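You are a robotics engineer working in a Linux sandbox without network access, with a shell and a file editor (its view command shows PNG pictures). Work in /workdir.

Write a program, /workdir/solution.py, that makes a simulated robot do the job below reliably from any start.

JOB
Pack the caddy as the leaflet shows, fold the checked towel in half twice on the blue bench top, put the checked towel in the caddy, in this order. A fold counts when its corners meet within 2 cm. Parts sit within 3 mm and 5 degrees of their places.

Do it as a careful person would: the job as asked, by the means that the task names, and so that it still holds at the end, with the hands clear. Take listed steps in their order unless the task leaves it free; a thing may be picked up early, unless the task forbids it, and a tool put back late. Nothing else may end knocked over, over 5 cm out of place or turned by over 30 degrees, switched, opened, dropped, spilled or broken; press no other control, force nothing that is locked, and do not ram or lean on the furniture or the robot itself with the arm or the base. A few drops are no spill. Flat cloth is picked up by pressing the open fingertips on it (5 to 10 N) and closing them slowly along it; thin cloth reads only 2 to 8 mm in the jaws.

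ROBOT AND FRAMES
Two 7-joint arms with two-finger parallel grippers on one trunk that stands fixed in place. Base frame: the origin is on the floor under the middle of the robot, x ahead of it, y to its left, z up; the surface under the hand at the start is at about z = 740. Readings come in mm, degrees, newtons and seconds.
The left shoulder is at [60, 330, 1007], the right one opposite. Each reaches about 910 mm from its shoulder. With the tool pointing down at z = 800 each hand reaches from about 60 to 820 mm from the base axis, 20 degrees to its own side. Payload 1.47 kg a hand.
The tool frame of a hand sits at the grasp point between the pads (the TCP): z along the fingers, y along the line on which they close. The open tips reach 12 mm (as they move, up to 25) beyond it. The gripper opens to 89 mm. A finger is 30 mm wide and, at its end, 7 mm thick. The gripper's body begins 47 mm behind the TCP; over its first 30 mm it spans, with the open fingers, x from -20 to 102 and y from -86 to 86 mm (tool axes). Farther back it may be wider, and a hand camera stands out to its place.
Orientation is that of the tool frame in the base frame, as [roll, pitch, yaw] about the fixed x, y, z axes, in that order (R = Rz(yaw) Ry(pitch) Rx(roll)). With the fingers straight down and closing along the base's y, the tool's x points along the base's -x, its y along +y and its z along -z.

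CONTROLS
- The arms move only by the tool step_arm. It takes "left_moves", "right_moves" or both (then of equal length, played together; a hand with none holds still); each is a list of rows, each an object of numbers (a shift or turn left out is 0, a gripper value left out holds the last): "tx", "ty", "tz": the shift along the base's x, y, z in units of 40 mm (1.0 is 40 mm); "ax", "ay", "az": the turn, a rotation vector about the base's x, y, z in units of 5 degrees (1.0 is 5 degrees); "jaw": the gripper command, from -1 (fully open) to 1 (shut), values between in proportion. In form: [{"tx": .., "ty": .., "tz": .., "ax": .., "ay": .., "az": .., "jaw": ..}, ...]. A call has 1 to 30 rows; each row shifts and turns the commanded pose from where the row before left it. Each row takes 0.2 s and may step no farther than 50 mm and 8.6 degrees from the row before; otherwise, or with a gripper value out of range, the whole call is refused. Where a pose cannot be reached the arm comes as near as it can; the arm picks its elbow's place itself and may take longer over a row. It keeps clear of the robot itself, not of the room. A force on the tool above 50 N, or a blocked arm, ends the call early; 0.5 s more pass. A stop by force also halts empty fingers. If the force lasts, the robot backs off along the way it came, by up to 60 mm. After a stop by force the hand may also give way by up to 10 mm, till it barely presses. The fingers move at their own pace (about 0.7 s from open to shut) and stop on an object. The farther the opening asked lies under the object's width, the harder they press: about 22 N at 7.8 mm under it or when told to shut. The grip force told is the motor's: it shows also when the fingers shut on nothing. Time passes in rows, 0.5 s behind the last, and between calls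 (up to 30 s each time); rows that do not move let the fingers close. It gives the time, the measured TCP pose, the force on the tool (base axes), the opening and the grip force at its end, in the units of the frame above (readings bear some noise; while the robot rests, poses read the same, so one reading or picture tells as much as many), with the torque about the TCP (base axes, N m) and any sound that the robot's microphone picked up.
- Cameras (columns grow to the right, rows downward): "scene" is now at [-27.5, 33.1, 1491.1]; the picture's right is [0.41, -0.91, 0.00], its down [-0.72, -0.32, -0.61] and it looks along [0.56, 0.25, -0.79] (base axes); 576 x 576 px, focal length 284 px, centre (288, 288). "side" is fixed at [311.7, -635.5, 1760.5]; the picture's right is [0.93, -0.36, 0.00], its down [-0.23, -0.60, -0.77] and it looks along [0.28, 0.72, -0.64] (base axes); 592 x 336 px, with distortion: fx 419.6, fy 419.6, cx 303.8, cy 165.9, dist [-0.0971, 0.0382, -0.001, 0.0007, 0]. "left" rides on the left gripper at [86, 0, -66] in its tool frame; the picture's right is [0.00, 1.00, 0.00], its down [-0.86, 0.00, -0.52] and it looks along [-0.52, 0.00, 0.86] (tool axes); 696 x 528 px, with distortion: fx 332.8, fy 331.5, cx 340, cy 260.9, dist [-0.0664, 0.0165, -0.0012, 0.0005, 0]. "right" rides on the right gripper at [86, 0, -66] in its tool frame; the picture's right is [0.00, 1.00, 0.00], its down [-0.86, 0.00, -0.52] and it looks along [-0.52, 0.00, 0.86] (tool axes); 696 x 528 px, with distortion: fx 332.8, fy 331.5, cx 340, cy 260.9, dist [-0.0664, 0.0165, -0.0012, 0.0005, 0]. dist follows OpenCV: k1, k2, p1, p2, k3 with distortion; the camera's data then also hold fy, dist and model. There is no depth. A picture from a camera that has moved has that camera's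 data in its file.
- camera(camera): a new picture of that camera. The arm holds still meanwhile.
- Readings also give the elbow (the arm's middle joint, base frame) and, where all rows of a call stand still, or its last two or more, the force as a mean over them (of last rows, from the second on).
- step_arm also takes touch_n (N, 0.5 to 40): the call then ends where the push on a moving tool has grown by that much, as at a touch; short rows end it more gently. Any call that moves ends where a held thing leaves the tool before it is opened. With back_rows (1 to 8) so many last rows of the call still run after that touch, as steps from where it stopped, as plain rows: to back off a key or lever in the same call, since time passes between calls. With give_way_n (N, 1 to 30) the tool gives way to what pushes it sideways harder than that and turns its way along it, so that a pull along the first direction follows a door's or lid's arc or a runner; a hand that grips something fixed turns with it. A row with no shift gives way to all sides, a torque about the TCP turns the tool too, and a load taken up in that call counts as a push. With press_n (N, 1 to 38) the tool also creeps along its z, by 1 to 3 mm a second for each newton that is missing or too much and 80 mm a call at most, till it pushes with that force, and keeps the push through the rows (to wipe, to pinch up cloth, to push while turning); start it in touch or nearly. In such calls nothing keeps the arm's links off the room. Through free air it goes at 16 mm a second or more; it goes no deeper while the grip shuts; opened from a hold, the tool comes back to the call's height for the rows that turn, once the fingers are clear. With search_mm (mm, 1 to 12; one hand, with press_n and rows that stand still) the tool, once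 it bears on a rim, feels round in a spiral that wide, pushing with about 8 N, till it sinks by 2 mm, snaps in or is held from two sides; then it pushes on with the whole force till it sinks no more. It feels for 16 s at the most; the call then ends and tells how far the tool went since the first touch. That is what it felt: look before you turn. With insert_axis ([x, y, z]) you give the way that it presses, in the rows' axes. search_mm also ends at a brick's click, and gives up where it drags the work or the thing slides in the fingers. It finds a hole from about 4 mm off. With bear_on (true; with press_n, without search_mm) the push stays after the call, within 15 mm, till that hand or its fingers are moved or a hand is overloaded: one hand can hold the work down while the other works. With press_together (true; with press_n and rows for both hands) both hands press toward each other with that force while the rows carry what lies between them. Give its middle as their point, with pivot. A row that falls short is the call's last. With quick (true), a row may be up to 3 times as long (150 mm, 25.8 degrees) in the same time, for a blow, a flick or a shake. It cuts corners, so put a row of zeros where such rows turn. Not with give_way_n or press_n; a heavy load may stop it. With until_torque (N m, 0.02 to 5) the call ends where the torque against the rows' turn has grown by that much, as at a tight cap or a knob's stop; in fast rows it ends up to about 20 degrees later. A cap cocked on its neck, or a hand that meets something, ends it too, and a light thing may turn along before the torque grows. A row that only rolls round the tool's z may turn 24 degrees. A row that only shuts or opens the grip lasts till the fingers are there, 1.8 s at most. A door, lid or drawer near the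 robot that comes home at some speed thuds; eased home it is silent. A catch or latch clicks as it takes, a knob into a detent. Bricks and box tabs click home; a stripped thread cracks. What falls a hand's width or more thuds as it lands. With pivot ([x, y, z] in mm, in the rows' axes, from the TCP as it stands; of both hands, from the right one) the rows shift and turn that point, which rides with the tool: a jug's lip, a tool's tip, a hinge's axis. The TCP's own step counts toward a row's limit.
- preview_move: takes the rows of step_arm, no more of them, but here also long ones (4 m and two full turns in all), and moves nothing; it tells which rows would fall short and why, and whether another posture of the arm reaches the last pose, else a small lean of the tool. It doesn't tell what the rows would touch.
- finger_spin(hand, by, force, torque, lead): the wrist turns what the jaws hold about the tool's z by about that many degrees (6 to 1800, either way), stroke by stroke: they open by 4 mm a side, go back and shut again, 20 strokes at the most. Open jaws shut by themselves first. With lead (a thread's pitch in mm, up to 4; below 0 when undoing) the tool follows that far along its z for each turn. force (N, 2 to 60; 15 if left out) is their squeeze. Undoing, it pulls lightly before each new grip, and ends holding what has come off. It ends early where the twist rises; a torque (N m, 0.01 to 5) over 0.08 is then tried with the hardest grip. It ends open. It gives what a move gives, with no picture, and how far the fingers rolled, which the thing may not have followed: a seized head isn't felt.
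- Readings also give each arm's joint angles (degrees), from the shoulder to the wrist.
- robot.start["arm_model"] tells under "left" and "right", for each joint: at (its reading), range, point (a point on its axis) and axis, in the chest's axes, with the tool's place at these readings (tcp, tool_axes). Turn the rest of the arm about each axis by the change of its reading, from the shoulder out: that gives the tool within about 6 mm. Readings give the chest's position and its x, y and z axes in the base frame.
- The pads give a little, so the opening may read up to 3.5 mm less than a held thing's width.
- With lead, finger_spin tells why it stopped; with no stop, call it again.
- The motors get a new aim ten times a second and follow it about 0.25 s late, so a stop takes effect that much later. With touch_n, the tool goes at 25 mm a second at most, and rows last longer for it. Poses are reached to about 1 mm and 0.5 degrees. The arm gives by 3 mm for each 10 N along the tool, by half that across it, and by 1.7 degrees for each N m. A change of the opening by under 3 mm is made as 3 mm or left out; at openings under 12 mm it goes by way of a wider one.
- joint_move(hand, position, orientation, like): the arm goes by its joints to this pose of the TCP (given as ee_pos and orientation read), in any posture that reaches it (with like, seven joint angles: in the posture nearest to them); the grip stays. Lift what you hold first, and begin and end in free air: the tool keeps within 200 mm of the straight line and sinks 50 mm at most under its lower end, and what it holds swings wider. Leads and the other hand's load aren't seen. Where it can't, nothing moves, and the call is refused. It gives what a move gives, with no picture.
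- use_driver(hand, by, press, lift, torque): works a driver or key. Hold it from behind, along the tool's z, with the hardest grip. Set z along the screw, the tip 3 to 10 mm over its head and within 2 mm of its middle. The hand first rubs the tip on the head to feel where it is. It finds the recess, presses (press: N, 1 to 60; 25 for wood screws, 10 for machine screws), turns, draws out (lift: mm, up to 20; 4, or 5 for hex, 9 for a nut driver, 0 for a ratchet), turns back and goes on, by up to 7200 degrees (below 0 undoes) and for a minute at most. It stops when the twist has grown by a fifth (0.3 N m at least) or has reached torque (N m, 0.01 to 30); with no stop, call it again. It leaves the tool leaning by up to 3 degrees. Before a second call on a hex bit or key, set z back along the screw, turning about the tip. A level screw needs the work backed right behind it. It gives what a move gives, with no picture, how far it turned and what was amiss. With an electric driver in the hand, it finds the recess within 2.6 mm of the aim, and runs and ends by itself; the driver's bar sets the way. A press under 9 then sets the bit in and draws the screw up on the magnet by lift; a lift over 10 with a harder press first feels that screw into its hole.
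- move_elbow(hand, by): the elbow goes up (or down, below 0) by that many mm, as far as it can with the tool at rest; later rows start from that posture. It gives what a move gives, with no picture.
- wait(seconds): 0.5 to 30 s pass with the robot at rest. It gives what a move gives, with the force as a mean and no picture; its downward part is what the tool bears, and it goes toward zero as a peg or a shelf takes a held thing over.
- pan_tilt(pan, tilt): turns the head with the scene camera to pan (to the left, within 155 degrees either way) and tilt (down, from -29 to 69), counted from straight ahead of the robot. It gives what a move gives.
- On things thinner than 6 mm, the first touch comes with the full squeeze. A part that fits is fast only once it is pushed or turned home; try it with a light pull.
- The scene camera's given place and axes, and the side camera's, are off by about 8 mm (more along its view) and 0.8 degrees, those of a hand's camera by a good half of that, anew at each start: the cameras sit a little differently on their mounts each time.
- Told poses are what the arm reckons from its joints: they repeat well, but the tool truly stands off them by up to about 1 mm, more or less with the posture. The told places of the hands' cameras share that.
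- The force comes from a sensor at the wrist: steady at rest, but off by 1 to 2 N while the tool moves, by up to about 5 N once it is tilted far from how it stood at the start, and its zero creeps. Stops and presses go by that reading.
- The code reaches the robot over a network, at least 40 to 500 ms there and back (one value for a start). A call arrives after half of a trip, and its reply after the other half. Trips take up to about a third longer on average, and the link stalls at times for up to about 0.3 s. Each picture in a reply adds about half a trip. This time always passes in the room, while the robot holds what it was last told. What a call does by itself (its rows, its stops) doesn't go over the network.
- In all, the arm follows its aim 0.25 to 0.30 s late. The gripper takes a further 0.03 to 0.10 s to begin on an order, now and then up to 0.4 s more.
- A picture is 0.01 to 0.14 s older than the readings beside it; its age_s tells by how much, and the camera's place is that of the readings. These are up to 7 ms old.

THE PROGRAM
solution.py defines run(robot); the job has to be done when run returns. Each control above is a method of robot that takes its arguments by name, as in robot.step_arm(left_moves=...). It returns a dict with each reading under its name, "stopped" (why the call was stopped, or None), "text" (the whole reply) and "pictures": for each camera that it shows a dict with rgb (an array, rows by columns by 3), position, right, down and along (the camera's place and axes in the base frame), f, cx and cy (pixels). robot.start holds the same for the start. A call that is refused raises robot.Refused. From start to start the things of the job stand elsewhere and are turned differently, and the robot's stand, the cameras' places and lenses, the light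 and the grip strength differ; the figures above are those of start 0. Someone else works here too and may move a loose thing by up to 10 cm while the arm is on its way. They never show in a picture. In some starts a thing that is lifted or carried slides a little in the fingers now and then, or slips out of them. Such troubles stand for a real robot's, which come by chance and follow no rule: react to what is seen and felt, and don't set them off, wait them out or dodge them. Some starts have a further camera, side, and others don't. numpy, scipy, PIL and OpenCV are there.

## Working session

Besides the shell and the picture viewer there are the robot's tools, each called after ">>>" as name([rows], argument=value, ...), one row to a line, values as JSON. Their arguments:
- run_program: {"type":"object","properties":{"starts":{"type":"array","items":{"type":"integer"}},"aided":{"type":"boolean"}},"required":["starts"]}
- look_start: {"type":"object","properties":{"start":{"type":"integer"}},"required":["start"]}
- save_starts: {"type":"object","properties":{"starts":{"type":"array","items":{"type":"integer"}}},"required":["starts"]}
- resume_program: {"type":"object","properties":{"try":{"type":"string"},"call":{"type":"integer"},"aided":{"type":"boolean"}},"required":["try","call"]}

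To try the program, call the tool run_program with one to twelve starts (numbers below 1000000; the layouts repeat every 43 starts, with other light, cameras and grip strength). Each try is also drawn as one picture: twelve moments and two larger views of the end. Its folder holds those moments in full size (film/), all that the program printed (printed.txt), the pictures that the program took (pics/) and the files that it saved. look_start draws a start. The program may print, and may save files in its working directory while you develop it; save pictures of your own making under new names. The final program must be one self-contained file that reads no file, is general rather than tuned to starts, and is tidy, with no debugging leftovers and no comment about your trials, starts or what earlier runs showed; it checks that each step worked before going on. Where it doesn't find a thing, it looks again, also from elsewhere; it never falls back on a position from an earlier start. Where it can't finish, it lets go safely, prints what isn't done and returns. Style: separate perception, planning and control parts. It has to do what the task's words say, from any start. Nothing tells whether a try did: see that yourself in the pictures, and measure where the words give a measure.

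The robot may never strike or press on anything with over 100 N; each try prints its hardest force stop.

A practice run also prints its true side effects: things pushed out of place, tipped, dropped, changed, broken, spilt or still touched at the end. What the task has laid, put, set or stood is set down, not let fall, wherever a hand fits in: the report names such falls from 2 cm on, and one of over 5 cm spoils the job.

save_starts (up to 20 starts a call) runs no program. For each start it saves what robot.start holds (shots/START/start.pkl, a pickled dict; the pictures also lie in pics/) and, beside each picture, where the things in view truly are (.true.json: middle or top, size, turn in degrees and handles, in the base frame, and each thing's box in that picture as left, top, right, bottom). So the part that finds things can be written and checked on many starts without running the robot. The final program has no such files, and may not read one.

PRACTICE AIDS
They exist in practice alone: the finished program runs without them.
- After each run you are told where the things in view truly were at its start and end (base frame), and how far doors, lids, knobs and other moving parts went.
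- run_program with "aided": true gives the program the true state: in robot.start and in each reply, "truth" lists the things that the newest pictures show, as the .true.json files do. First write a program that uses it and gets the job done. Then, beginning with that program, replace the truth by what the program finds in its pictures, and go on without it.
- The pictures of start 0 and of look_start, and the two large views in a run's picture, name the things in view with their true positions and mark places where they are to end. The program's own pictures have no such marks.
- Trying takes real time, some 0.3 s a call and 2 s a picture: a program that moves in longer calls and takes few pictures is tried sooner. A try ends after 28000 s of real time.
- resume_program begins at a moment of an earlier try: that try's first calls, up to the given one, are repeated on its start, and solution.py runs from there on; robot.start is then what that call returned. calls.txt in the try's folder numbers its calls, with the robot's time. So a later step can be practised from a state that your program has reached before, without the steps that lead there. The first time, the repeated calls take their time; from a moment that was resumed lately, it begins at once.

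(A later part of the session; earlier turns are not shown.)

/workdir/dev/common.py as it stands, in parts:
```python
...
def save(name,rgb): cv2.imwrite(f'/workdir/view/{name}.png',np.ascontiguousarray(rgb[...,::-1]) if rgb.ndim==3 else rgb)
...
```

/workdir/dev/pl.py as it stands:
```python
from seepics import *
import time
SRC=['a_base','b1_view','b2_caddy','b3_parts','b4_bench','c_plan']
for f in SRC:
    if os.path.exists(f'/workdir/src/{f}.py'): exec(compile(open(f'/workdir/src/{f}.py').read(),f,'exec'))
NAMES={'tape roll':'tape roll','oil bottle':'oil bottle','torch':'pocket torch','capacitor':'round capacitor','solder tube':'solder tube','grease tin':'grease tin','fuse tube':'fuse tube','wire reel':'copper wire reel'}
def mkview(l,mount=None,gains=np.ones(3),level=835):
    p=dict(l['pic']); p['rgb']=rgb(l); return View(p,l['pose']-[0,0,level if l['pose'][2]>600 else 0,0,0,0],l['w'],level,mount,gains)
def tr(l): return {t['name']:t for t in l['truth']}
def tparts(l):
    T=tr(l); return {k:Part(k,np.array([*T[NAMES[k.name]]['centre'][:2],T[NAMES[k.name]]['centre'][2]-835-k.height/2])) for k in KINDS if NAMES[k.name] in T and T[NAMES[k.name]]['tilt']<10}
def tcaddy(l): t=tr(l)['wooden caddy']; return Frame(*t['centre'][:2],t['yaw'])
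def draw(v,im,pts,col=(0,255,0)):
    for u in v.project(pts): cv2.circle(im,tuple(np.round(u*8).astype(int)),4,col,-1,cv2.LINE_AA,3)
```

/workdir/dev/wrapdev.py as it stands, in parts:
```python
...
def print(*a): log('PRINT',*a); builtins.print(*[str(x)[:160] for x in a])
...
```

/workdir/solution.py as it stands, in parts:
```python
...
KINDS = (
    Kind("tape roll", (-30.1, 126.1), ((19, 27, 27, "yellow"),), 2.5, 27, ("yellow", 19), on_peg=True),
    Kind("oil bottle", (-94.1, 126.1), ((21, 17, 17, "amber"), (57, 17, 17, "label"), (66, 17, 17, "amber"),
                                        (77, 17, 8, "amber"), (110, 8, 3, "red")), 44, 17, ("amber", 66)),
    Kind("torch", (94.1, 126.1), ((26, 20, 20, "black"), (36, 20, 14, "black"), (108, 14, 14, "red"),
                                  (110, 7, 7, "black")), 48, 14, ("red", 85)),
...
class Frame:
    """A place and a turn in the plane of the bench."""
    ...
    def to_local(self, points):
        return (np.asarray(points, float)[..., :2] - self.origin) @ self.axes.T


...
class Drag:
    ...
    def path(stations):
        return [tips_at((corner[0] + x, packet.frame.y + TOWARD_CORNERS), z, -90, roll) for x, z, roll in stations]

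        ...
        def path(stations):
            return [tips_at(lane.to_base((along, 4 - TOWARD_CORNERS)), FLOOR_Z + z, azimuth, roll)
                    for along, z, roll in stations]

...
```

>>> run_program(starts=[1000,1001,1002,1003,1004,1005,1006,1007,1008,1009,1010,1011], aided=false)

```text
start 1000: the program ran to its end; ended at 512 s after 201 calls; force stops 0; side effects: none; picture: runs/064_start1000/film.png
truly, at the start (base frame, mm): wooden caddy middle [391.0, 658.0, 861.0], turned -154.0 degrees; oil bottle middle [618.0, 53.0, 890.0], turned 5.0 degrees; tape roll middle [698.0, 381.0, 844.0], turned -95.0 degrees; round capacitor middle [583.0, 170.0, 869.0], turned 86.0 degrees; pocket torch middle [631.0, 318.0, 890.0], turned 97.0 degrees; grease tin middle [558.0, 335.0, 858.0], turned -81.0 degrees; solder tube middle [537.0, 206.0, 872.0], turned -22.0 degrees; copper wire reel middle [519.0, -26.0, 860.0], turned 65.0 degrees; fuse tube middle [633.0, 197.0, 862.0], turned -80.0 degrees; checked towel middle [323.0, 149.0, 836.0], its own corners [[177.0, -25.0, 836.0], [456.0, -32.0, 836.0], [461.0, 322.0, 836.0], [192.0, 332.0, 836.0]], 99% lying open; blue bench top top [585.0, 395.0, 835.0], turned -90.0 degrees; caddy top [366.0, 710.0, 843.0], turned -154.0 degrees; open fan base middle [540.0, -490.0, 775.0], turned -90.0 degrees; run capacitor middle [481.0, -278.0, 749.0], turned -82.0 degrees; speed switch middle [560.0, -283.0, 750.0], turned -96.0 degrees; caddy leaflet middle [706.0, 651.0, 968.0], turned -90.0 degrees
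truly, at the end (base frame, mm): wooden caddy middle [388.0, 659.0, 861.0], turned -154.0 degrees; oil bottle middle [528.0, 587.0, 898.0], turned 71.0 degrees; tape roll middle [469.0, 560.0, 874.0], turned -138.0 degrees; round capacitor middle [414.0, 532.0, 877.0], turned 153.0 degrees; pocket torch middle [359.0, 505.0, 898.0], turned 129.0 degrees; grease tin middle [499.0, 642.0, 866.0], turned -166.0 degrees; solder tube middle [443.0, 614.0, 880.0], turned 29.0 degrees; copper wire reel middle [388.0, 588.0, 868.0], turned 170.0 degrees; fuse tube middle [331.0, 559.0, 870.0], turned 13.0 degrees; checked towel middle [355.0, 710.0, 846.0], its own corners [[251.0, 725.0, 849.0], [249.0, 727.0, 847.0], [249.0, 726.0, 846.0], [249.0, 724.0, 844.0]], 27% lying open; blue bench top top [585.0, 395.0, 835.0], turned -90.0 degrees; caddy top [362.0, 712.0, 843.0], turned -154.0 degrees; open fan base middle [540.0, -490.0, 775.0], turned -90.0 degrees
The job is done.

start 1001: the program ran to its end; ended at 445 s after 197 calls; force stops 0; side effects: none; picture: runs/064_start1001/film.png
truly, at the start (base frame, mm): wooden caddy middle [389.0, 555.0, 861.0], turned 81.0 degrees; oil bottle middle [710.0, -25.0, 890.0], turned 55.0 degrees; tape roll middle [595.0, 52.0, 844.0], turned -159.0 degrees; round capacitor middle [584.0, 162.0, 869.0], turned 164.0 degrees; pocket torch middle [648.0, 172.0, 890.0], turned 26.0 degrees; grease tin middle [554.0, 346.0, 858.0], turned 124.0 degrees; solder tube middle [522.0, -49.0, 872.0], turned -20.0 degrees; copper wire reel middle [437.0, -97.0, 860.0], turned 85.0 degrees; fuse tube middle [682.0, 34.0, 862.0], turned -60.0 degrees; checked towel middle [361.0, 195.0, 836.0], its own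 corners [[221.0, 17.0, 836.0], [500.0, 18.0, 836.0], [494.0, 372.0, 836.0], [224.0, 374.0, 836.0]], 99% lying open; blue bench top top [585.0, 395.0, 835.0], turned -90.0 degrees; caddy top [446.0, 545.0, 843.0], turned 81.0 degrees
truly, at the end (base frame, mm): wooden caddy middle [391.0, 551.0, 861.0], turned 80.0 degrees; oil bottle middle [251.0, 480.0, 898.0], turned 31.0 degrees; tape roll middle [261.0, 543.0, 874.0], turned -115.0 degrees; round capacitor middle [272.0, 603.0, 877.0], turned -135.0 degrees; pocket torch middle [283.0, 664.0, 898.0], turned 101.0 degrees; grease tin middle [311.0, 469.0, 866.0], turned -79.0 degrees; solder tube middle [321.0, 533.0, 880.0], turned 38.0 degrees; copper wire reel middle [332.0, 594.0, 868.0], turned -141.0 degrees; fuse tube middle [342.0, 655.0, 870.0], turned 85.0 degrees; checked towel middle [446.0, 534.0, 846.0], its own corners [[369.0, 459.0, 848.0], [368.0, 458.0, 847.0], [370.0, 457.0, 846.0], [372.0, 456.0, 844.0]], 26% lying open; blue bench top top [585.0, 395.0, 835.0], turned -90.0 degrees; caddy top [448.0, 542.0, 843.0], turned 80.0 degrees; open fan base middle [540.0, -490.0, 775.0], turned -90.0 degrees
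The job is done.

start 1002: the program ran to its end; ended at 425 s after 193 calls; force stops 0; side effects: none; picture: runs/064_start1002/film.png
truly, at the start (base frame, mm): wooden caddy middle [397.0, 570.0, 861.0], turned -17.0 degrees; oil bottle middle [741.0, 87.0, 890.0], turned -108.0 degrees; tape roll middle [628.0, 191.0, 844.0], turned 128.0 degrees; round capacitor middle [439.0, -142.0, 869.0], turned -176.0 degrees; pocket torch middle [710.0, 307.0, 890.0], turned -53.0 degrees; grease tin middle [575.0, 301.0, 858.0], turned -25.0 degrees; solder tube middle [598.0, 15.0, 872.0], turned 14.0 degrees; copper wire reel middle [619.0, -168.0, 860.0], turned 75.0 degrees; fuse tube middle [569.0, -43.0, 862.0], turned 72.0 degrees; checked towel middle [345.0, 137.0, 836.0], its own corners [[237.0, -62.0, 836.0], [511.0, -14.0, 836.0], [446.0, 334.0, 836.0], [180.0, 290.0, 836.0]], 100% lying open; blue bench top top [585.0, 345.0, 835.0], turned -90.0 degrees; caddy top [380.0, 515.0, 843.0], turned -17.0 degrees; caddy leaflet middle [712.0, 626.0, 968.0], turned -88.0 degrees
truly, at the end (base frame, mm): wooden caddy middle [397.0, 570.0, 861.0], turned -17.0 degrees; oil bottle middle [345.0, 718.0, 898.0], turned -34.0 degrees; tape roll middle [406.0, 700.0, 874.0], turned -171.0 degrees; round capacitor middle [464.0, 680.0, 877.0], turned 7.0 degrees; pocket torch middle [524.0, 662.0, 898.0], turned -16.0 degrees; grease tin middle [327.0, 660.0, 866.0], turned 29.0 degrees; solder tube middle [388.0, 641.0, 880.0], turned 108.0 degrees; copper wire reel middle [446.0, 623.0, 868.0], turned 104.0 degrees; fuse tube middle [506.0, 604.0, 870.0], turned 140.0 degrees; checked towel middle [378.0, 519.0, 846.0], its own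 corners [[314.0, 601.0, 849.0], [309.0, 603.0, 847.0], [307.0, 602.0, 846.0], [307.0, 601.0, 844.0]], 27% lying open; blue bench top top [585.0, 345.0, 835.0], turned -90.0 degrees; caddy top [380.0, 515.0, 843.0], turned -17.0 degrees; open fan base middle [540.0, -540.0, 775.0], turned -90.0 degrees; run capacitor middle [481.0, -328.0, 749.0], turned -82.0 degrees
The job is done.

start 1003: the program ran to its end; ended at 440 s after 189 calls; force stops 0; side effects: none; picture: runs/064_start1003/film.png
truly, at the start (base frame, mm): wooden caddy middle [439.0, 640.0, 861.0], turned -108.0 degrees; oil bottle middle [406.0, -31.0, 890.0], turned -171.0 degrees; tape roll middle [703.0, 340.0, 844.0], turned 109.0 degrees; round capacitor middle [598.0, -7.0, 869.0], turned 70.0 degrees; pocket torch middle [586.0, 257.0, 890.0], turned -67.0 degrees; grease tin middle [698.0, 164.0, 858.0], turned 37.0 degrees; solder tube middle [658.0, 7.0, 872.0], turned -10.0 degrees; copper wire reel middle [604.0, 122.0, 860.0], turned 139.0 degrees; fuse tube middle [693.0, -64.0, 862.0], turned -13.0 degrees; checked towel middle [400.0, 236.0, 836.0], its own corners [[233.0, 82.0, 836.0], [508.0, 39.0, 836.0], [559.0, 390.0, 836.0], [293.0, 434.0, 836.0]], 100% lying open; blue bench top top [635.0, 395.0, 835.0], turned -90.0 degrees; caddy top [384.0, 658.0, 843.0], turned -108.0 degrees
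truly, at the end (base frame, mm): wooden caddy middle [439.0, 640.0, 861.0], turned -108.0 degrees; oil bottle middle [589.0, 692.0, 898.0], turned -90.0 degrees; tape roll middle [568.0, 630.0, 874.0], turned -151.0 degrees; round capacitor middle [549.0, 571.0, 877.0], turned 138.0 degrees; pocket torch middle [531.0, 512.0, 898.0], turned -38.0 degrees; grease tin middle [530.0, 711.0, 866.0], turned 11.0 degrees; solder tube middle [511.0, 649.0, 880.0], turned 23.0 degrees; copper wire reel middle [492.0, 590.0, 868.0], turned 61.0 degrees; fuse tube middle [472.0, 531.0, 870.0], turned 45.0 degrees; checked towel middle [381.0, 651.0, 846.0], its own corners [[296.0, 587.0, 849.0], [294.0, 585.0, 847.0], [298.0, 585.0, 846.0], [298.0, 584.0, 844.0]], 27% lying open; blue bench top top [635.0, 395.0, 835.0], turned -90.0 degrees; caddy top [384.0, 658.0, 843.0], turned -108.0 degrees; open fan base middle [590.0, -490.0, 775.0], turned -90.0 degrees
The job is done.

start 1004: the program ran to its end; ended at 424 s after 195 calls; force stops 0; side effects: none; picture: runs/064_start1004/film.png
truly, at the start (base frame, mm): wooden caddy middle [379.0, 586.0, 861.0], turned -138.0 degrees; oil bottle middle [609.0, 16.0, 890.0], turned -175.0 degrees; tape roll middle [543.0, 206.0, 844.0], turned -59.0 degrees; round capacitor middle [422.0, -149.0, 869.0], turned -71.0 degrees; pocket torch middle [525.0, 112.0, 890.0], turned 74.0 degrees; grease tin middle [681.0, 177.0, 858.0], turned -37.0 degrees; solder tube middle [531.0, -115.0, 872.0], turned -174.0 degrees; copper wire reel middle [595.0, -84.0, 860.0], turned -142.0 degrees; fuse tube middle [696.0, -90.0, 862.0], turned 168.0 degrees; checked towel middle [337.0, 157.0, 836.0], its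 own corners [[177.0, -4.0, 836.0], [454.0, -35.0, 836.0], [489.0, 318.0, 836.0], [221.0, 350.0, 836.0]], 100% lying open; blue bench top top [585.0, 345.0, 835.0], turned -90.0 degrees; caddy top [341.0, 629.0, 843.0], turned -138.0 degrees; caddy leaflet middle [699.0, 499.0, 968.0], turned -91.0 degrees
truly, at the end (base frame, mm): wooden caddy middle [376.0, 586.0, 861.0], turned -139.0 degrees; oil bottle middle [529.0, 552.0, 898.0], turned -91.0 degrees; tape roll middle [481.0, 510.0, 874.0], turned 8.0 degrees; round capacitor middle [435.0, 470.0, 877.0], turned 63.0 degrees; pocket torch middle [389.0, 428.0, 898.0], turned 116.0 degrees; grease tin middle [490.0, 599.0, 866.0], turned -101.0 degrees; solder tube middle [442.0, 556.0, 880.0], turned -79.0 degrees; copper wire reel middle [396.0, 516.0, 868.0], turned -14.0 degrees; fuse tube middle [349.0, 475.0, 870.0], turned 167.0 degrees; checked towel middle [333.0, 625.0, 846.0], its own corners [[227.0, 614.0, 849.0], [225.0, 615.0, 847.0], [225.0, 613.0, 846.0], [226.0, 612.0, 844.0]], 27% lying open; blue bench top top [585.0, 345.0, 835.0], turned -90.0 degrees; caddy top [338.0, 629.0, 843.0], turned -139.0 degrees; open fan base middle [540.0, -540.0, 775.0], turned -90.0 degrees; run capacitor middle [480.0, -328.0, 749.0], turned -82.0 degrees
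The job is done.

start 1005: the program ran to its end; ended at 442 s after 197 calls; force stops 0; side effects: none; picture: runs/064_start1005/film.png
truly, at the start (base frame, mm): wooden caddy middle [383.0, 689.0, 861.0], turned -109.0 degrees; oil bottle middle [679.0, 7.0, 890.0], turned -70.0 degrees; tape roll middle [552.0, 405.0, 844.0], turned -95.0 degrees; round capacitor middle [640.0, -88.0, 869.0], turned -78.0 degrees; pocket torch middle [545.0, 315.0, 890.0], turned 70.0 degrees; grease tin middle [603.0, 88.0, 858.0], turned -21.0 degrees; solder tube middle [586.0, -27.0, 872.0], turned 19.0 degrees; copper wire reel middle [456.0, 474.0, 860.0], turned -9.0 degrees; fuse tube middle [506.0, 6.0, 862.0], turned -49.0 degrees; checked towel middle [354.0, 218.0, 836.0], its own corners [[223.0, 33.0, 836.0], [502.0, 49.0, 836.0], [477.0, 402.0, 836.0], [208.0, 389.0, 836.0]], 100% lying open; blue bench top top [585.0, 445.0, 835.0], turned -90.0 degrees; caddy top [328.0, 708.0, 843.0], turned -109.0 degrees; run capacitor middle [481.0, -228.0, 749.0], turned -82.0 degrees
truly, at the end (base frame, mm): wooden caddy middle [383.0, 688.0, 861.0], turned -109.0 degrees; oil bottle middle [533.0, 735.0, 898.0], turned -2.0 degrees; tape roll middle [512.0, 675.0, 874.0], turned -97.0 degrees; round capacitor middle [490.0, 616.0, 877.0], turned -119.0 degrees; pocket torch middle [470.0, 558.0, 898.0], turned 101.0 degrees; grease tin middle [476.0, 755.0, 866.0], turned 30.0 degrees; solder tube middle [453.0, 694.0, 880.0], turned 126.0 degrees; copper wire reel middle [433.0, 637.0, 868.0], turned -160.0 degrees; fuse tube middle [412.0, 579.0, 870.0], turned 2.0 degrees; checked towel middle [325.0, 703.0, 846.0], its own corners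 [[239.0, 641.0, 848.0], [236.0, 641.0, 846.0], [237.0, 640.0, 845.0], [240.0, 637.0, 844.0]], 27% lying open; blue bench top top [585.0, 445.0, 835.0], turned -90.0 degrees; caddy top [328.0, 708.0, 843.0], turned -109.0 degrees; open fan base middle [540.0, -440.0, 775.0], turned -90.0 degrees; rubber foot middle [495.0, -669.0, 764.0], turned 90.0 degrees
The job is done.

start 1006: the program ran to its end; ended at 425 s after 190 calls; force stops 0; side effects: none; picture: runs/064_start1006/film.png
truly, at the start (base frame, mm): wooden caddy middle [370.0, 560.0, 861.0], turned 16.0 degrees; oil bottle middle [622.0, 352.0, 890.0], turned 15.0 degrees; tape roll middle [608.0, 28.0, 844.0], turned -90.0 degrees; round capacitor middle [535.0, 133.0, 869.0], turned -137.0 degrees; pocket torch middle [553.0, 299.0, 890.0], turned 143.0 degrees; grease tin middle [712.0, 338.0, 858.0], turned 139.0 degrees; solder tube middle [720.0, -76.0, 872.0], turned 107.0 degrees; copper wire reel middle [731.0, 140.0, 860.0], turned -22.0 degrees; fuse tube middle [484.0, -126.0, 862.0], turned 178.0 degrees; checked towel middle [332.0, 116.0, 836.0], its own corners [[186.0, -58.0, 836.0], [465.0, -66.0, 836.0], [470.0, 289.0, 836.0], [201.0, 299.0, 836.0]], 100% lying open; blue bench top top [585.0, 345.0, 835.0], turned -90.0 degrees; caddy top [386.0, 504.0, 843.0], turned 16.0 degrees; caddy leaflet middle [692.0, 621.0, 968.0], turned -99.0 degrees
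truly, at the end (base frame, mm): wooden caddy middle [370.0, 560.0, 861.0], turned 16.0 degrees; oil bottle middle [245.0, 655.0, 898.0], turned 173.0 degrees; tape roll middle [307.0, 673.0, 874.0], turned -6.0 degrees; round capacitor middle [366.0, 690.0, 877.0], turned 45.0 degrees; pocket torch middle [427.0, 707.0, 898.0], turned -168.0 degrees; grease tin middle [263.0, 597.0, 866.0], turned -179.0 degrees; solder tube middle [324.0, 614.0, 880.0], turned -144.0 degrees; copper wire reel middle [383.0, 632.0, 868.0], turned 16.0 degrees; fuse tube middle [442.0, 648.0, 870.0], turned -65.0 degrees; checked towel middle [378.0, 506.0, 846.0], its own corners [[278.0, 538.0, 849.0], [275.0, 539.0, 847.0], [275.0, 538.0, 846.0], [275.0, 538.0, 844.0]], 27% lying open; blue bench top top [585.0, 345.0, 835.0], turned -90.0 degrees; caddy top [386.0, 504.0, 843.0], turned 16.0 degrees; open fan base middle [540.0, -540.0, 775.0], turned -90.0 degrees; run capacitor middle [481.0, -328.0, 749.0], turned -82.0 degrees
The job is done.

start 1007: the program ran to its end; ended at 607 s after 255 calls; force stops 0; side effects: none; picture: runs/064_start1007/film.png
truly, at the start (base frame, mm): wooden caddy middle [343.0, 681.0, 861.0], turned 8.0 degrees; oil bottle middle [757.0, 406.0, 890.0], turned -26.0 degrees; tape roll middle [662.0, 218.0, 844.0], turned -93.0 degrees; round capacitor middle [634.0, 54.0, 869.0], turned -108.0 degrees; pocket torch middle [756.0, 475.0, 890.0], turned 48.0 degrees; grease tin middle [575.0, 444.0, 858.0], turned 21.0 degrees; solder tube middle [724.0, 162.0, 872.0], turned -112.0 degrees; copper wire reel middle [489.0, 26.0, 860.0], turned 6.0 degrees; fuse tube middle [554.0, 246.0, 862.0], turned 130.0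 degrees; checked towel middle [336.0, 270.0, 836.0], its own corners [[197.0, 91.0, 836.0], [476.0, 94.0, 836.0], [467.0, 448.0, 836.0], [198.0, 448.0, 836.0]], 99% lying open; blue bench top top [585.0, 495.0, 835.0], turned -90.0 degrees; caddy top [351.0, 623.0, 843.0], turned 8.0 degrees; open fan base middle [540.0, -390.0, 775.0], turned -90.0 degrees; cross screw middle [485.0, -583.0, 760.0], turned 90.0 degrees; cross screw middle [525.0, -583.0, 760.0], turned 90.0 degrees; rubber foot middle [495.0, -619.0, 764.0], turned 90.0 degrees
truly, at the end (base frame, mm): wooden caddy middle [343.0, 681.0, 861.0], turned 8.0 degrees; oil bottle middle [232.0, 793.0, 898.0], turned 8.0 degrees; tape roll middle [296.0, 802.0, 874.0], turned -38.0 degrees; round capacitor middle [358.0, 809.0, 877.0], turned 72.0 degrees; pocket torch middle [420.0, 818.0, 898.0], turned 70.0 degrees; grease tin middle [242.0, 732.0, 866.0], turned 84.0 degrees; solder tube middle [305.0, 741.0, 880.0], turned -31.0 degrees; copper wire reel middle [366.0, 750.0, 868.0], turned 58.0 degrees; fuse tube middle [428.0, 757.0, 870.0], turned -155.0 degrees; checked towel middle [345.0, 624.0, 846.0], its own corners [[256.0, 675.0, 849.0], [249.0, 673.0, 847.0], [248.0, 675.0, 845.0], [247.0, 674.0, 844.0]], 27% lying open; blue bench top top [585.0, 495.0, 835.0], turned -90.0 degrees; caddy top [351.0, 623.0, 843.0], turned 8.0 degrees; open fan base middle [540.0, -390.0, 775.0], turned -90.0 degrees
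Packing the capacitor: stopped in row 8 (left hand): the held thing left the tool; the commanded pose is now the measured one.
The job is done.

start 1008: the program ran to its end; ended at 490 s after 211 calls; force stops 0; side effects: none; picture: runs/064_start1008/film.png
truly, at the start (base frame, mm): wooden caddy middle [492.0, 613.0, 861.0], turned -112.0 degrees; oil bottle middle [687.0, 30.0, 890.0], turned 154.0 degrees; tape roll middle [679.0, 267.0, 844.0], turned -178.0 degrees; round capacitor middle [592.0, -93.0, 869.0], turned 115.0 degrees; pocket torch middle [633.0, 379.0, 890.0], turned -86.0 degrees; grease tin middle [702.0, 167.0, 858.0], turned 18.0 degrees; solder tube middle [516.0, -21.0, 872.0], turned 138.0 degrees; copper wire reel middle [800.0, 399.0, 860.0], turned 161.0 degrees; fuse tube middle [655.0, -74.0, 862.0], turned -54.0 degrees; checked towel middle [432.0, 210.0, 836.0], its own corners [[278.0, 43.0, 836.0], [557.0, 23.0, 836.0], [578.0, 377.0, 836.0], [309.0, 399.0, 836.0]], 100% lying open; blue bench top top [685.0, 395.0, 835.0], turned -90.0 degrees; caddy top [438.0, 635.0, 843.0], turned -112.0 degrees
truly, at the end (base frame, mm): wooden caddy middle [492.0, 613.0, 861.0], turned -112.0 degrees; oil bottle middle [643.0, 654.0, 898.0], turned -157.0 degrees; tape roll middle [620.0, 595.0, 874.0], turned -137.0 degrees; round capacitor middle [597.0, 537.0, 877.0], turned 74.0 degrees; pocket torch middle [575.0, 480.0, 898.0], turned -88.0 degrees; grease tin middle [587.0, 675.0, 866.0], turned 55.0 degrees; solder tube middle [562.0, 617.0, 880.0], turned 145.0 degrees; copper wire reel middle [541.0, 559.0, 868.0], turned 134.0 degrees; fuse tube middle [518.0, 501.0, 870.0], turned 7.0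 degrees; checked towel middle [434.0, 633.0, 846.0], its own corners [[346.0, 577.0, 849.0], [344.0, 577.0, 847.0], [345.0, 567.0, 846.0], [345.0, 568.0, 844.0]], 27% lying open; blue bench top top [685.0, 395.0, 835.0], turned -90.0 degrees; caddy top [438.0, 635.0, 843.0], turned -112.0 degrees
Packing the torch: stopped in row 4 (left hand): the held thing left the tool; the commanded pose is now the measured one.
The job is done.

start 1009: the program ran to its end; ended at 472 s after 199 calls; force stops 0; side effects: none; picture: runs/064_start1009/film.png
truly, at the start (base frame, mm): wooden caddy middle [445.0, 662.0, 861.0], turned 101.0 degrees; oil bottle middle [486.0, 441.0, 890.0], turned -99.0 degrees; tape roll middle [661.0, 120.0, 844.0], turned 174.0 degrees; round capacitor middle [596.0, 269.0, 869.0], turned -152.0 degrees; pocket torch middle [684.0, 267.0, 890.0], turned 174.0 degrees; grease tin middle [623.0, 399.0, 858.0], turned 64.0 degrees; solder tube middle [580.0, -18.0, 872.0], turned -165.0 degrees; copper wire reel middle [831.0, 88.0, 860.0], turned 135.0 degrees; fuse tube middle [497.0, -13.0, 862.0], turned -102.0 degrees; checked towel middle [397.0, 225.0, 836.0], its own corners [[261.0, 43.0, 836.0], [540.0, 51.0, 836.0], [525.0, 405.0, 836.0], [256.0, 400.0, 836.0]], 100% lying open; blue bench top top [635.0, 395.0, 835.0], turned -90.0 degrees; caddy top [502.0, 673.0, 843.0], turned 101.0 degrees; open fan base middle [590.0, -490.0, 775.0], turned -90.0 degrees; speed switch middle [610.0, -283.0, 750.0], turned -96.0 degrees; run capacitor middle [531.0, -278.0, 749.0], turned -82.0 degrees; cross screw middle [575.0, -683.0, 760.0], turned 90.0 degrees
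truly, at the end (base frame, mm): wooden caddy middle [434.0, 648.0, 861.0], turned 102.0 degrees; oil bottle middle [332.0, 529.0, 898.0], turned -47.0 degrees; tape roll middle [318.0, 592.0, 874.0], turned -122.0 degrees; round capacitor middle [305.0, 653.0, 877.0], turned -83.0 degrees; pocket torch middle [292.0, 713.0, 898.0], turned -122.0 degrees; grease tin middle [391.0, 542.0, 866.0], turned 103.0 degrees; solder tube middle [377.0, 604.0, 880.0], turned -90.0 degrees; copper wire reel middle [364.0, 666.0, 868.0], turned -101.0 degrees; fuse tube middle [351.0, 726.0, 870.0], turned -19.0 degrees; checked towel middle [488.0, 654.0, 846.0], its own corners [[450.0, 559.0, 849.0], [450.0, 559.0, 848.0], [454.0, 550.0, 846.0], [454.0, 551.0, 844.0]], 27% lying open; blue bench top top [635.0, 395.0, 835.0], turned -90.0 degrees; caddy top [491.0, 660.0, 843.0], turned 102.0 degrees
The job is done.

start 1010: the program ran to its end; ended at 480 s after 195 calls; force stops 0; side effects: none; picture: runs/064_start1010/film.png
truly, at the start (base frame, mm): wooden caddy middle [435.0, 689.0, 861.0], turned -105.0 degrees; oil bottle middle [806.0, -62.0, 890.0], turned -26.0 degrees; tape roll middle [689.0, 272.0, 844.0], turned -159.0 degrees; round capacitor middle [560.0, -45.0, 869.0], turned -129.0 degrees; pocket torch middle [552.0, 407.0, 890.0], turned 58.0 degrees; grease tin middle [596.0, 125.0, 858.0], turned 54.0 degrees; solder tube middle [460.0, -69.0, 872.0], turned 23.0 degrees; copper wire reel middle [650.0, 381.0, 860.0], turned 79.0 degrees; fuse tube middle [387.0, -6.0, 862.0], turned 178.0 degrees; checked towel middle [411.0, 195.0, 836.0], its own corners [[271.0, 16.0, 836.0], [550.0, 18.0, 836.0], [544.0, 372.0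, 836.0], [274.0, 373.0, 836.0]], 99% lying open; blue bench top top [635.0, 395.0, 835.0], turned -90.0 degrees; caddy top [379.0, 704.0, 843.0], turned -105.0 degrees
truly, at the end (base frame, mm): wooden caddy middle [433.0, 686.0, 861.0], turned -105.0 degrees; oil bottle middle [581.0, 744.0, 898.0], turned 40.0 degrees; tape roll middle [563.0, 682.0, 874.0], turned -119.0 degrees; round capacitor middle [546.0, 622.0, 877.0], turned -51.0 degrees; pocket torch middle [530.0, 563.0, 898.0], turned 75.0 degrees; grease tin middle [520.0, 760.0, 866.0], turned 38.0 degrees; solder tube middle [504.0, 697.0, 880.0], turned 147.0 degrees; copper wire reel middle [487.0, 638.0, 868.0], turned 81.0 degrees; fuse tube middle [471.0, 578.0, 870.0], turned -115.0 degrees; checked towel middle [375.0, 696.0, 846.0], its own corners [[295.0, 627.0, 849.0], [294.0, 625.0, 847.0], [292.0, 627.0, 846.0], [292.0, 626.0, 844.0]], 27% lying open; blue bench top top [635.0, 395.0, 835.0], turned -90.0 degrees; caddy top [377.0, 701.0, 843.0], turned -105.0 degrees; dustpan middle [10.0, 710.0, 832.0], turned 90.0 degrees; open fan base middle [590.0, -490.0, 775.0], turned -90.0 degrees
The job is done.

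start 1011: the program ran to its end; ended at 438 s after 190 calls; force stops 0; side effects: none; picture: runs/064_start1011/film.png
truly, at the start (base frame, mm): wooden caddy middle [430.0, 691.0, 861.0], turned -21.0 degrees; oil bottle middle [647.0, 150.0, 890.0], turned -116.0 degrees; tape roll middle [633.0, 266.0, 844.0], turned -55.0 degrees; round capacitor middle [700.0, -65.0, 869.0], turned -4.0 degrees; pocket torch middle [752.0, 276.0, 890.0], turned 145.0 degrees; grease tin middle [597.0, 385.0, 858.0], turned -101.0 degrees; solder tube middle [593.0, -32.0, 872.0], turned -64.0 degrees; copper wire reel middle [775.0, 194.0, 860.0], turned 121.0 degrees; fuse tube middle [690.0, 16.0, 862.0], turned -122.0 degrees; checked towel middle [385.0, 173.0, 836.0], its own corners [[239.0, -1.0, 836.0], [518.0, -8.0, 836.0], [523.0, 346.0, 836.0], [254.0, 356.0, 836.0]], 99% lying open; blue bench top top [635.0, 395.0, 835.0], turned -90.0 degrees; caddy top [410.0, 637.0, 843.0], turned -21.0 degrees; open fan base middle [590.0, -490.0, 775.0], turned -90.0 degrees; speed switch middle [610.0, -283.0, 750.0], turned -96.0 degrees; run capacitor middle [531.0, -278.0, 749.0], turned -82.0 degrees; cross screw middle [575.0, -683.0, 760.0], turned 90.0 degrees
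truly, at the end (base frame, mm): wooden caddy middle [429.0, 689.0, 861.0], turned -21.0 degrees; oil bottle middle [387.0, 841.0, 898.0], turned -81.0 degrees; tape roll middle [447.0, 818.0, 874.0], turned 33.0 degrees; round capacitor middle [504.0, 795.0, 877.0], turned 24.0 degrees; pocket torch middle [562.0, 774.0, 898.0], turned -167.0 degrees; grease tin middle [365.0, 783.0, 866.0], turned -60.0 degrees; solder tube middle [424.0, 761.0, 880.0], turned 30.0 degrees; copper wire reel middle [483.0, 739.0, 868.0], turned 116.0 degrees; fuse tube middle [540.0, 717.0, 870.0], turned -57.0 degrees; checked towel middle [416.0, 631.0, 846.0], its own corners [[476.0, 543.0, 849.0], [476.0, 541.0, 847.0], [478.0, 543.0, 845.0], [479.0, 546.0, 844.0]], 26% lying open; blue bench top top [635.0, 395.0, 835.0], turned -90.0 degrees; caddy top [408.0, 635.0, 843.0], turned -21.0 degrees; open fan base middle [590.0, -490.0, 775.0], turned -90.0 degrees
The job is done.
```

```bash
cd /workdir; cat dev/spread.py; ls runs/064_start1007; cat runs/064_start1007/printed.txt | head; ls runs/064_start1007/film | head -20
```

```text
from pl import *
import sys
for f in sorted(sum((glob.glob(f'/workdir/runs/{a}') for a in sys.argv[1:]),[])):
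    run=f.split('/')[-1]; L=load(run); s=''; c0=None
    for i,l in enumerate(L):
        if not l['truth']: continue
        T=tr(l)
        if l['tag'] in('fold_once','fold_again','slide','put_in_caddy','check_in_tray') and 'checked towel' in T:
            t=T['checked towel']; c=np.array(t['own_corners'])
            d=np.linalg.norm(c[:,None]-c,axis=-1)
            if d.max()>400: continue
            s+=' %s:%s'%(l['tag'][:1]+l['tag'][5:6],('%d'%d.max() if d.max()<150 else '%d/%d'%(d[0,1],d[2,3])))
            if l['tag']=='check_in_tray': s+=' top %d '%(t['top_z']-843)+str(tcaddy(l).to_local(c).round().astype(int).tolist())
    print(run,s)
calls.txt
film
film.png
pics
printed.txt
solution.py
Packing the capacitor: stopped in row 8 (left hand): the held thing left the tool; the commanded pose is now the measured one.
The job is done.
00_0s.png
01_29s.png
02_64s.png
03_98s.png
04_133s.png
05_171s.png
06_204s.png
07_258s.png
08_323s.png
09_399s.png
10_504s.png
11_607s.png
```

View /workdir/runs/064_start1007/film.png

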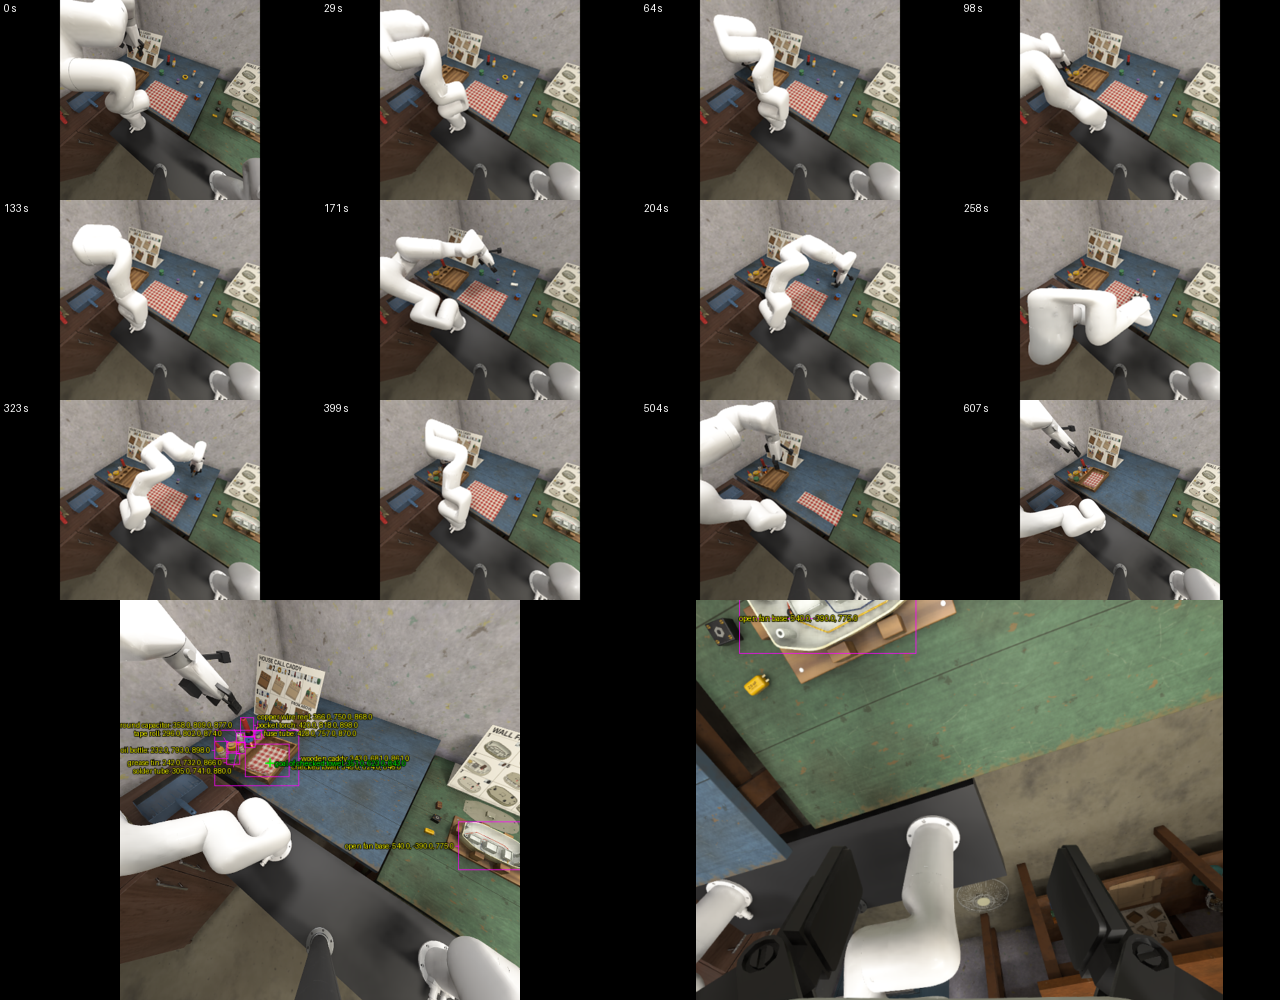

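```bash
cd /workdir; cat > dev/meas64.py <<'EOF'
import numpy as np,sys
sys.path.insert(0,'/workdir'); import solution as S
# start: caddy x y yaw | oil tape cap torch grease solder reel fuse (x y z) | corners
D='''1000 388 659 -154 528 587 898 469 560 874 414 532 877 359 505 898 499 642 866 443 614 880 388 588 868 331 559 870 251 725 849 249 727 847 249 726 846 249 724 844 355 710
1001 391 551 80 251 480 898 261 543 874 272 603 877 283 664 898 311 469 866 321 533 880 332 594 868 342 655 870 369 459 848 368 458 847 370 457 846 372 456 844 446 534
1002 397 570 -17 345 718 898 406 700 874 464 680 877 524 662 898 327 660 866 388 641 880 446 623 868 506 604 870 314 601 849 309 603 847 307 602 846 307 601 844 378 519
1003 439 640 -108 589 692 898 568 630 874 549 571 877 531 512 898 530 711 866 511 649 880 492 590 868 472 531 870 296 587 849 294 585 847 298 585 846 298 584 844 381 651
1004 376 586 -139 529 552 898 481 510 874 435 470 877 389 428 898 490 599 866 442 556 880 396 516 868 349 475 870 227 614 849 225 615 847 225 613 846 226 612 844 333 625
1005 383 688 -109 533 735 898 512 675 874 490 616 877 470 558 898 476 755 866 453 694 880 433 637 868 412 579 870 239 641 848 236 641 846 237 640 845 240 637 844 325 703
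1006 370 560 16 245 655 898 307 673 874 366 690 877 427 707 898 263 597 866 324 614 880 383 632 868 442 648 870 278 538 849 275 539 847 275 538 846 275 538 844 378 506
1007 343 681 8 232 793 898 296 802 874 358 809 877 420 818 898 242 732 866 305 741 880 366 750 868 428 757 870 256 675 849 249 673 847 248 675 845 247 674 844 345 624
1008 492 613 -112 643 654 898 620 595 874 597 537 877 575 480 898 587 675 866 562 617 880 541 559 868 518 501 870 346 577 849 344 577 847 345 567 846 345 568 844 434 633
1009 434 648 102 332 529 898 318 592 874 305 653 877 292 713 898 391 542 866 377 604 880 364 666 868 351 726 870 450 559 849 450 559 848 454 550 846 454 551 844 488 654
1010 433 686 -105 581 744 898 563 682 874 546 622 877 530 563 898 520 760 866 504 697 880 487 638 868 471 578 870 295 627 849 294 625 847 292 627 846 292 626 844 375 696
1011 429 689 -21 387 841 898 447 818 874 504 795 877 562 774 898 365 783 866 424 761 880 483 739 868 540 717 870 476 543 849 476 541 847 478 543 845 479 546 844 416 631'''
K=[S.KINDS[i] for i in (1,0,3,2,5,4,7,6)]
Z=np.array([898,874,877,898,866,880,868,870])
for l in D.split('\n'):
    v=np.array(l.split(),float); F=S.Frame(*v[1:4]); P=v[4:28].reshape(8,3); C=v[28:40].reshape(4,3)
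    e=np.linalg.norm(F.to_local(P)-[k.seat for k in K],axis=1)
    print(int(v[0]),'worst seat miss %.1f'%e.max(),'height miss',np.abs(P[:,2]-Z).max(),'corner spread %.1f'%np.linalg.norm(C[:,None]-C,axis=-1).max(),
      'towel middle off tray middle',(F.to_local(v[40:42])-S.TRAY_MIDDLE).round(), 'corners in tray',bool(np.all(np.abs(F.to_local(C)-S.TRAY_MIDDLE)<S.TRAY_HALF)))
EOF
python dev/meas64.py
python - <<'EOF'
from PIL import Image,ImageDraw
import glob
ims=[]
for s in range(1000,1012):
    f=sorted(glob.glob(f'/workdir/runs/064_start{s}/pics/*left*.png'))[-1]
    im=Image.open(f).convert('RGB').resize((420,318)); ImageDraw.Draw(im).text((5,5),str(s),fill=(255,255,0)); ims.append(im)
W=Image.new('RGB',(420*4,318*3))
for i,im in enumerate(ims): W.paste(im,(420*(i%4),318*(i//4)))
W.save('/workdir/view/end64.png')
EOF
cmp solution.py runs/064_start1000/solution.py && echo same file
```

```text
1000 worst seat miss 2.1 height miss 0.0 corner spread 5.5 towel middle off tray middle [ 7. -2.] corners in tray True
1001 worst seat miss 1.6 height miss 0.0 corner spread 5.8 towel middle off tray middle [-7.  1.] corners in tray True
1002 worst seat miss 1.3 height miss 0.0 corner spread 8.6 towel middle off tray middle [-3.  4.] corners in tray True
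1003 worst seat miss 1.8 height miss 0.0 corner spread 6.2 towel middle off tray middle [ 7. -1.] corners in tray True
1004 worst seat miss 1.7 height miss 0.0 corner spread 5.5 towel middle off tray middle [7. 0.] corners in tray True
1005 worst seat miss 2.2 height miss 0.0 corner spread 6.0 towel middle off tray middle [ 5. -2.] corners in tray True
1006 worst seat miss 1.4 height miss 0.0 corner spread 5.8 towel middle off tray middle [-7.  4.] corners in tray True
1007 worst seat miss 1.8 height miss 0.0 corner spread 10.3 towel middle off tray middle [-6.  1.] corners in tray True
1008 worst seat miss 2.0 height miss 0.0 corner spread 10.5 towel middle off tray middle [ 3. -3.] corners in tray True
1009 worst seat miss 1.9 height miss 0.0 corner spread 10.3 towel middle off tray middle [-5.  4.] corners in tray True
1010 worst seat miss 1.9 height miss 0.0 corner spread 5.9 towel middle off tray middle [ 5. -1.] corners in tray True
1011 worst seat miss 1.1 height miss 0.0 corner spread 6.6 towel middle off tray middle [ 9. -1.] corners in tray True
same file
```

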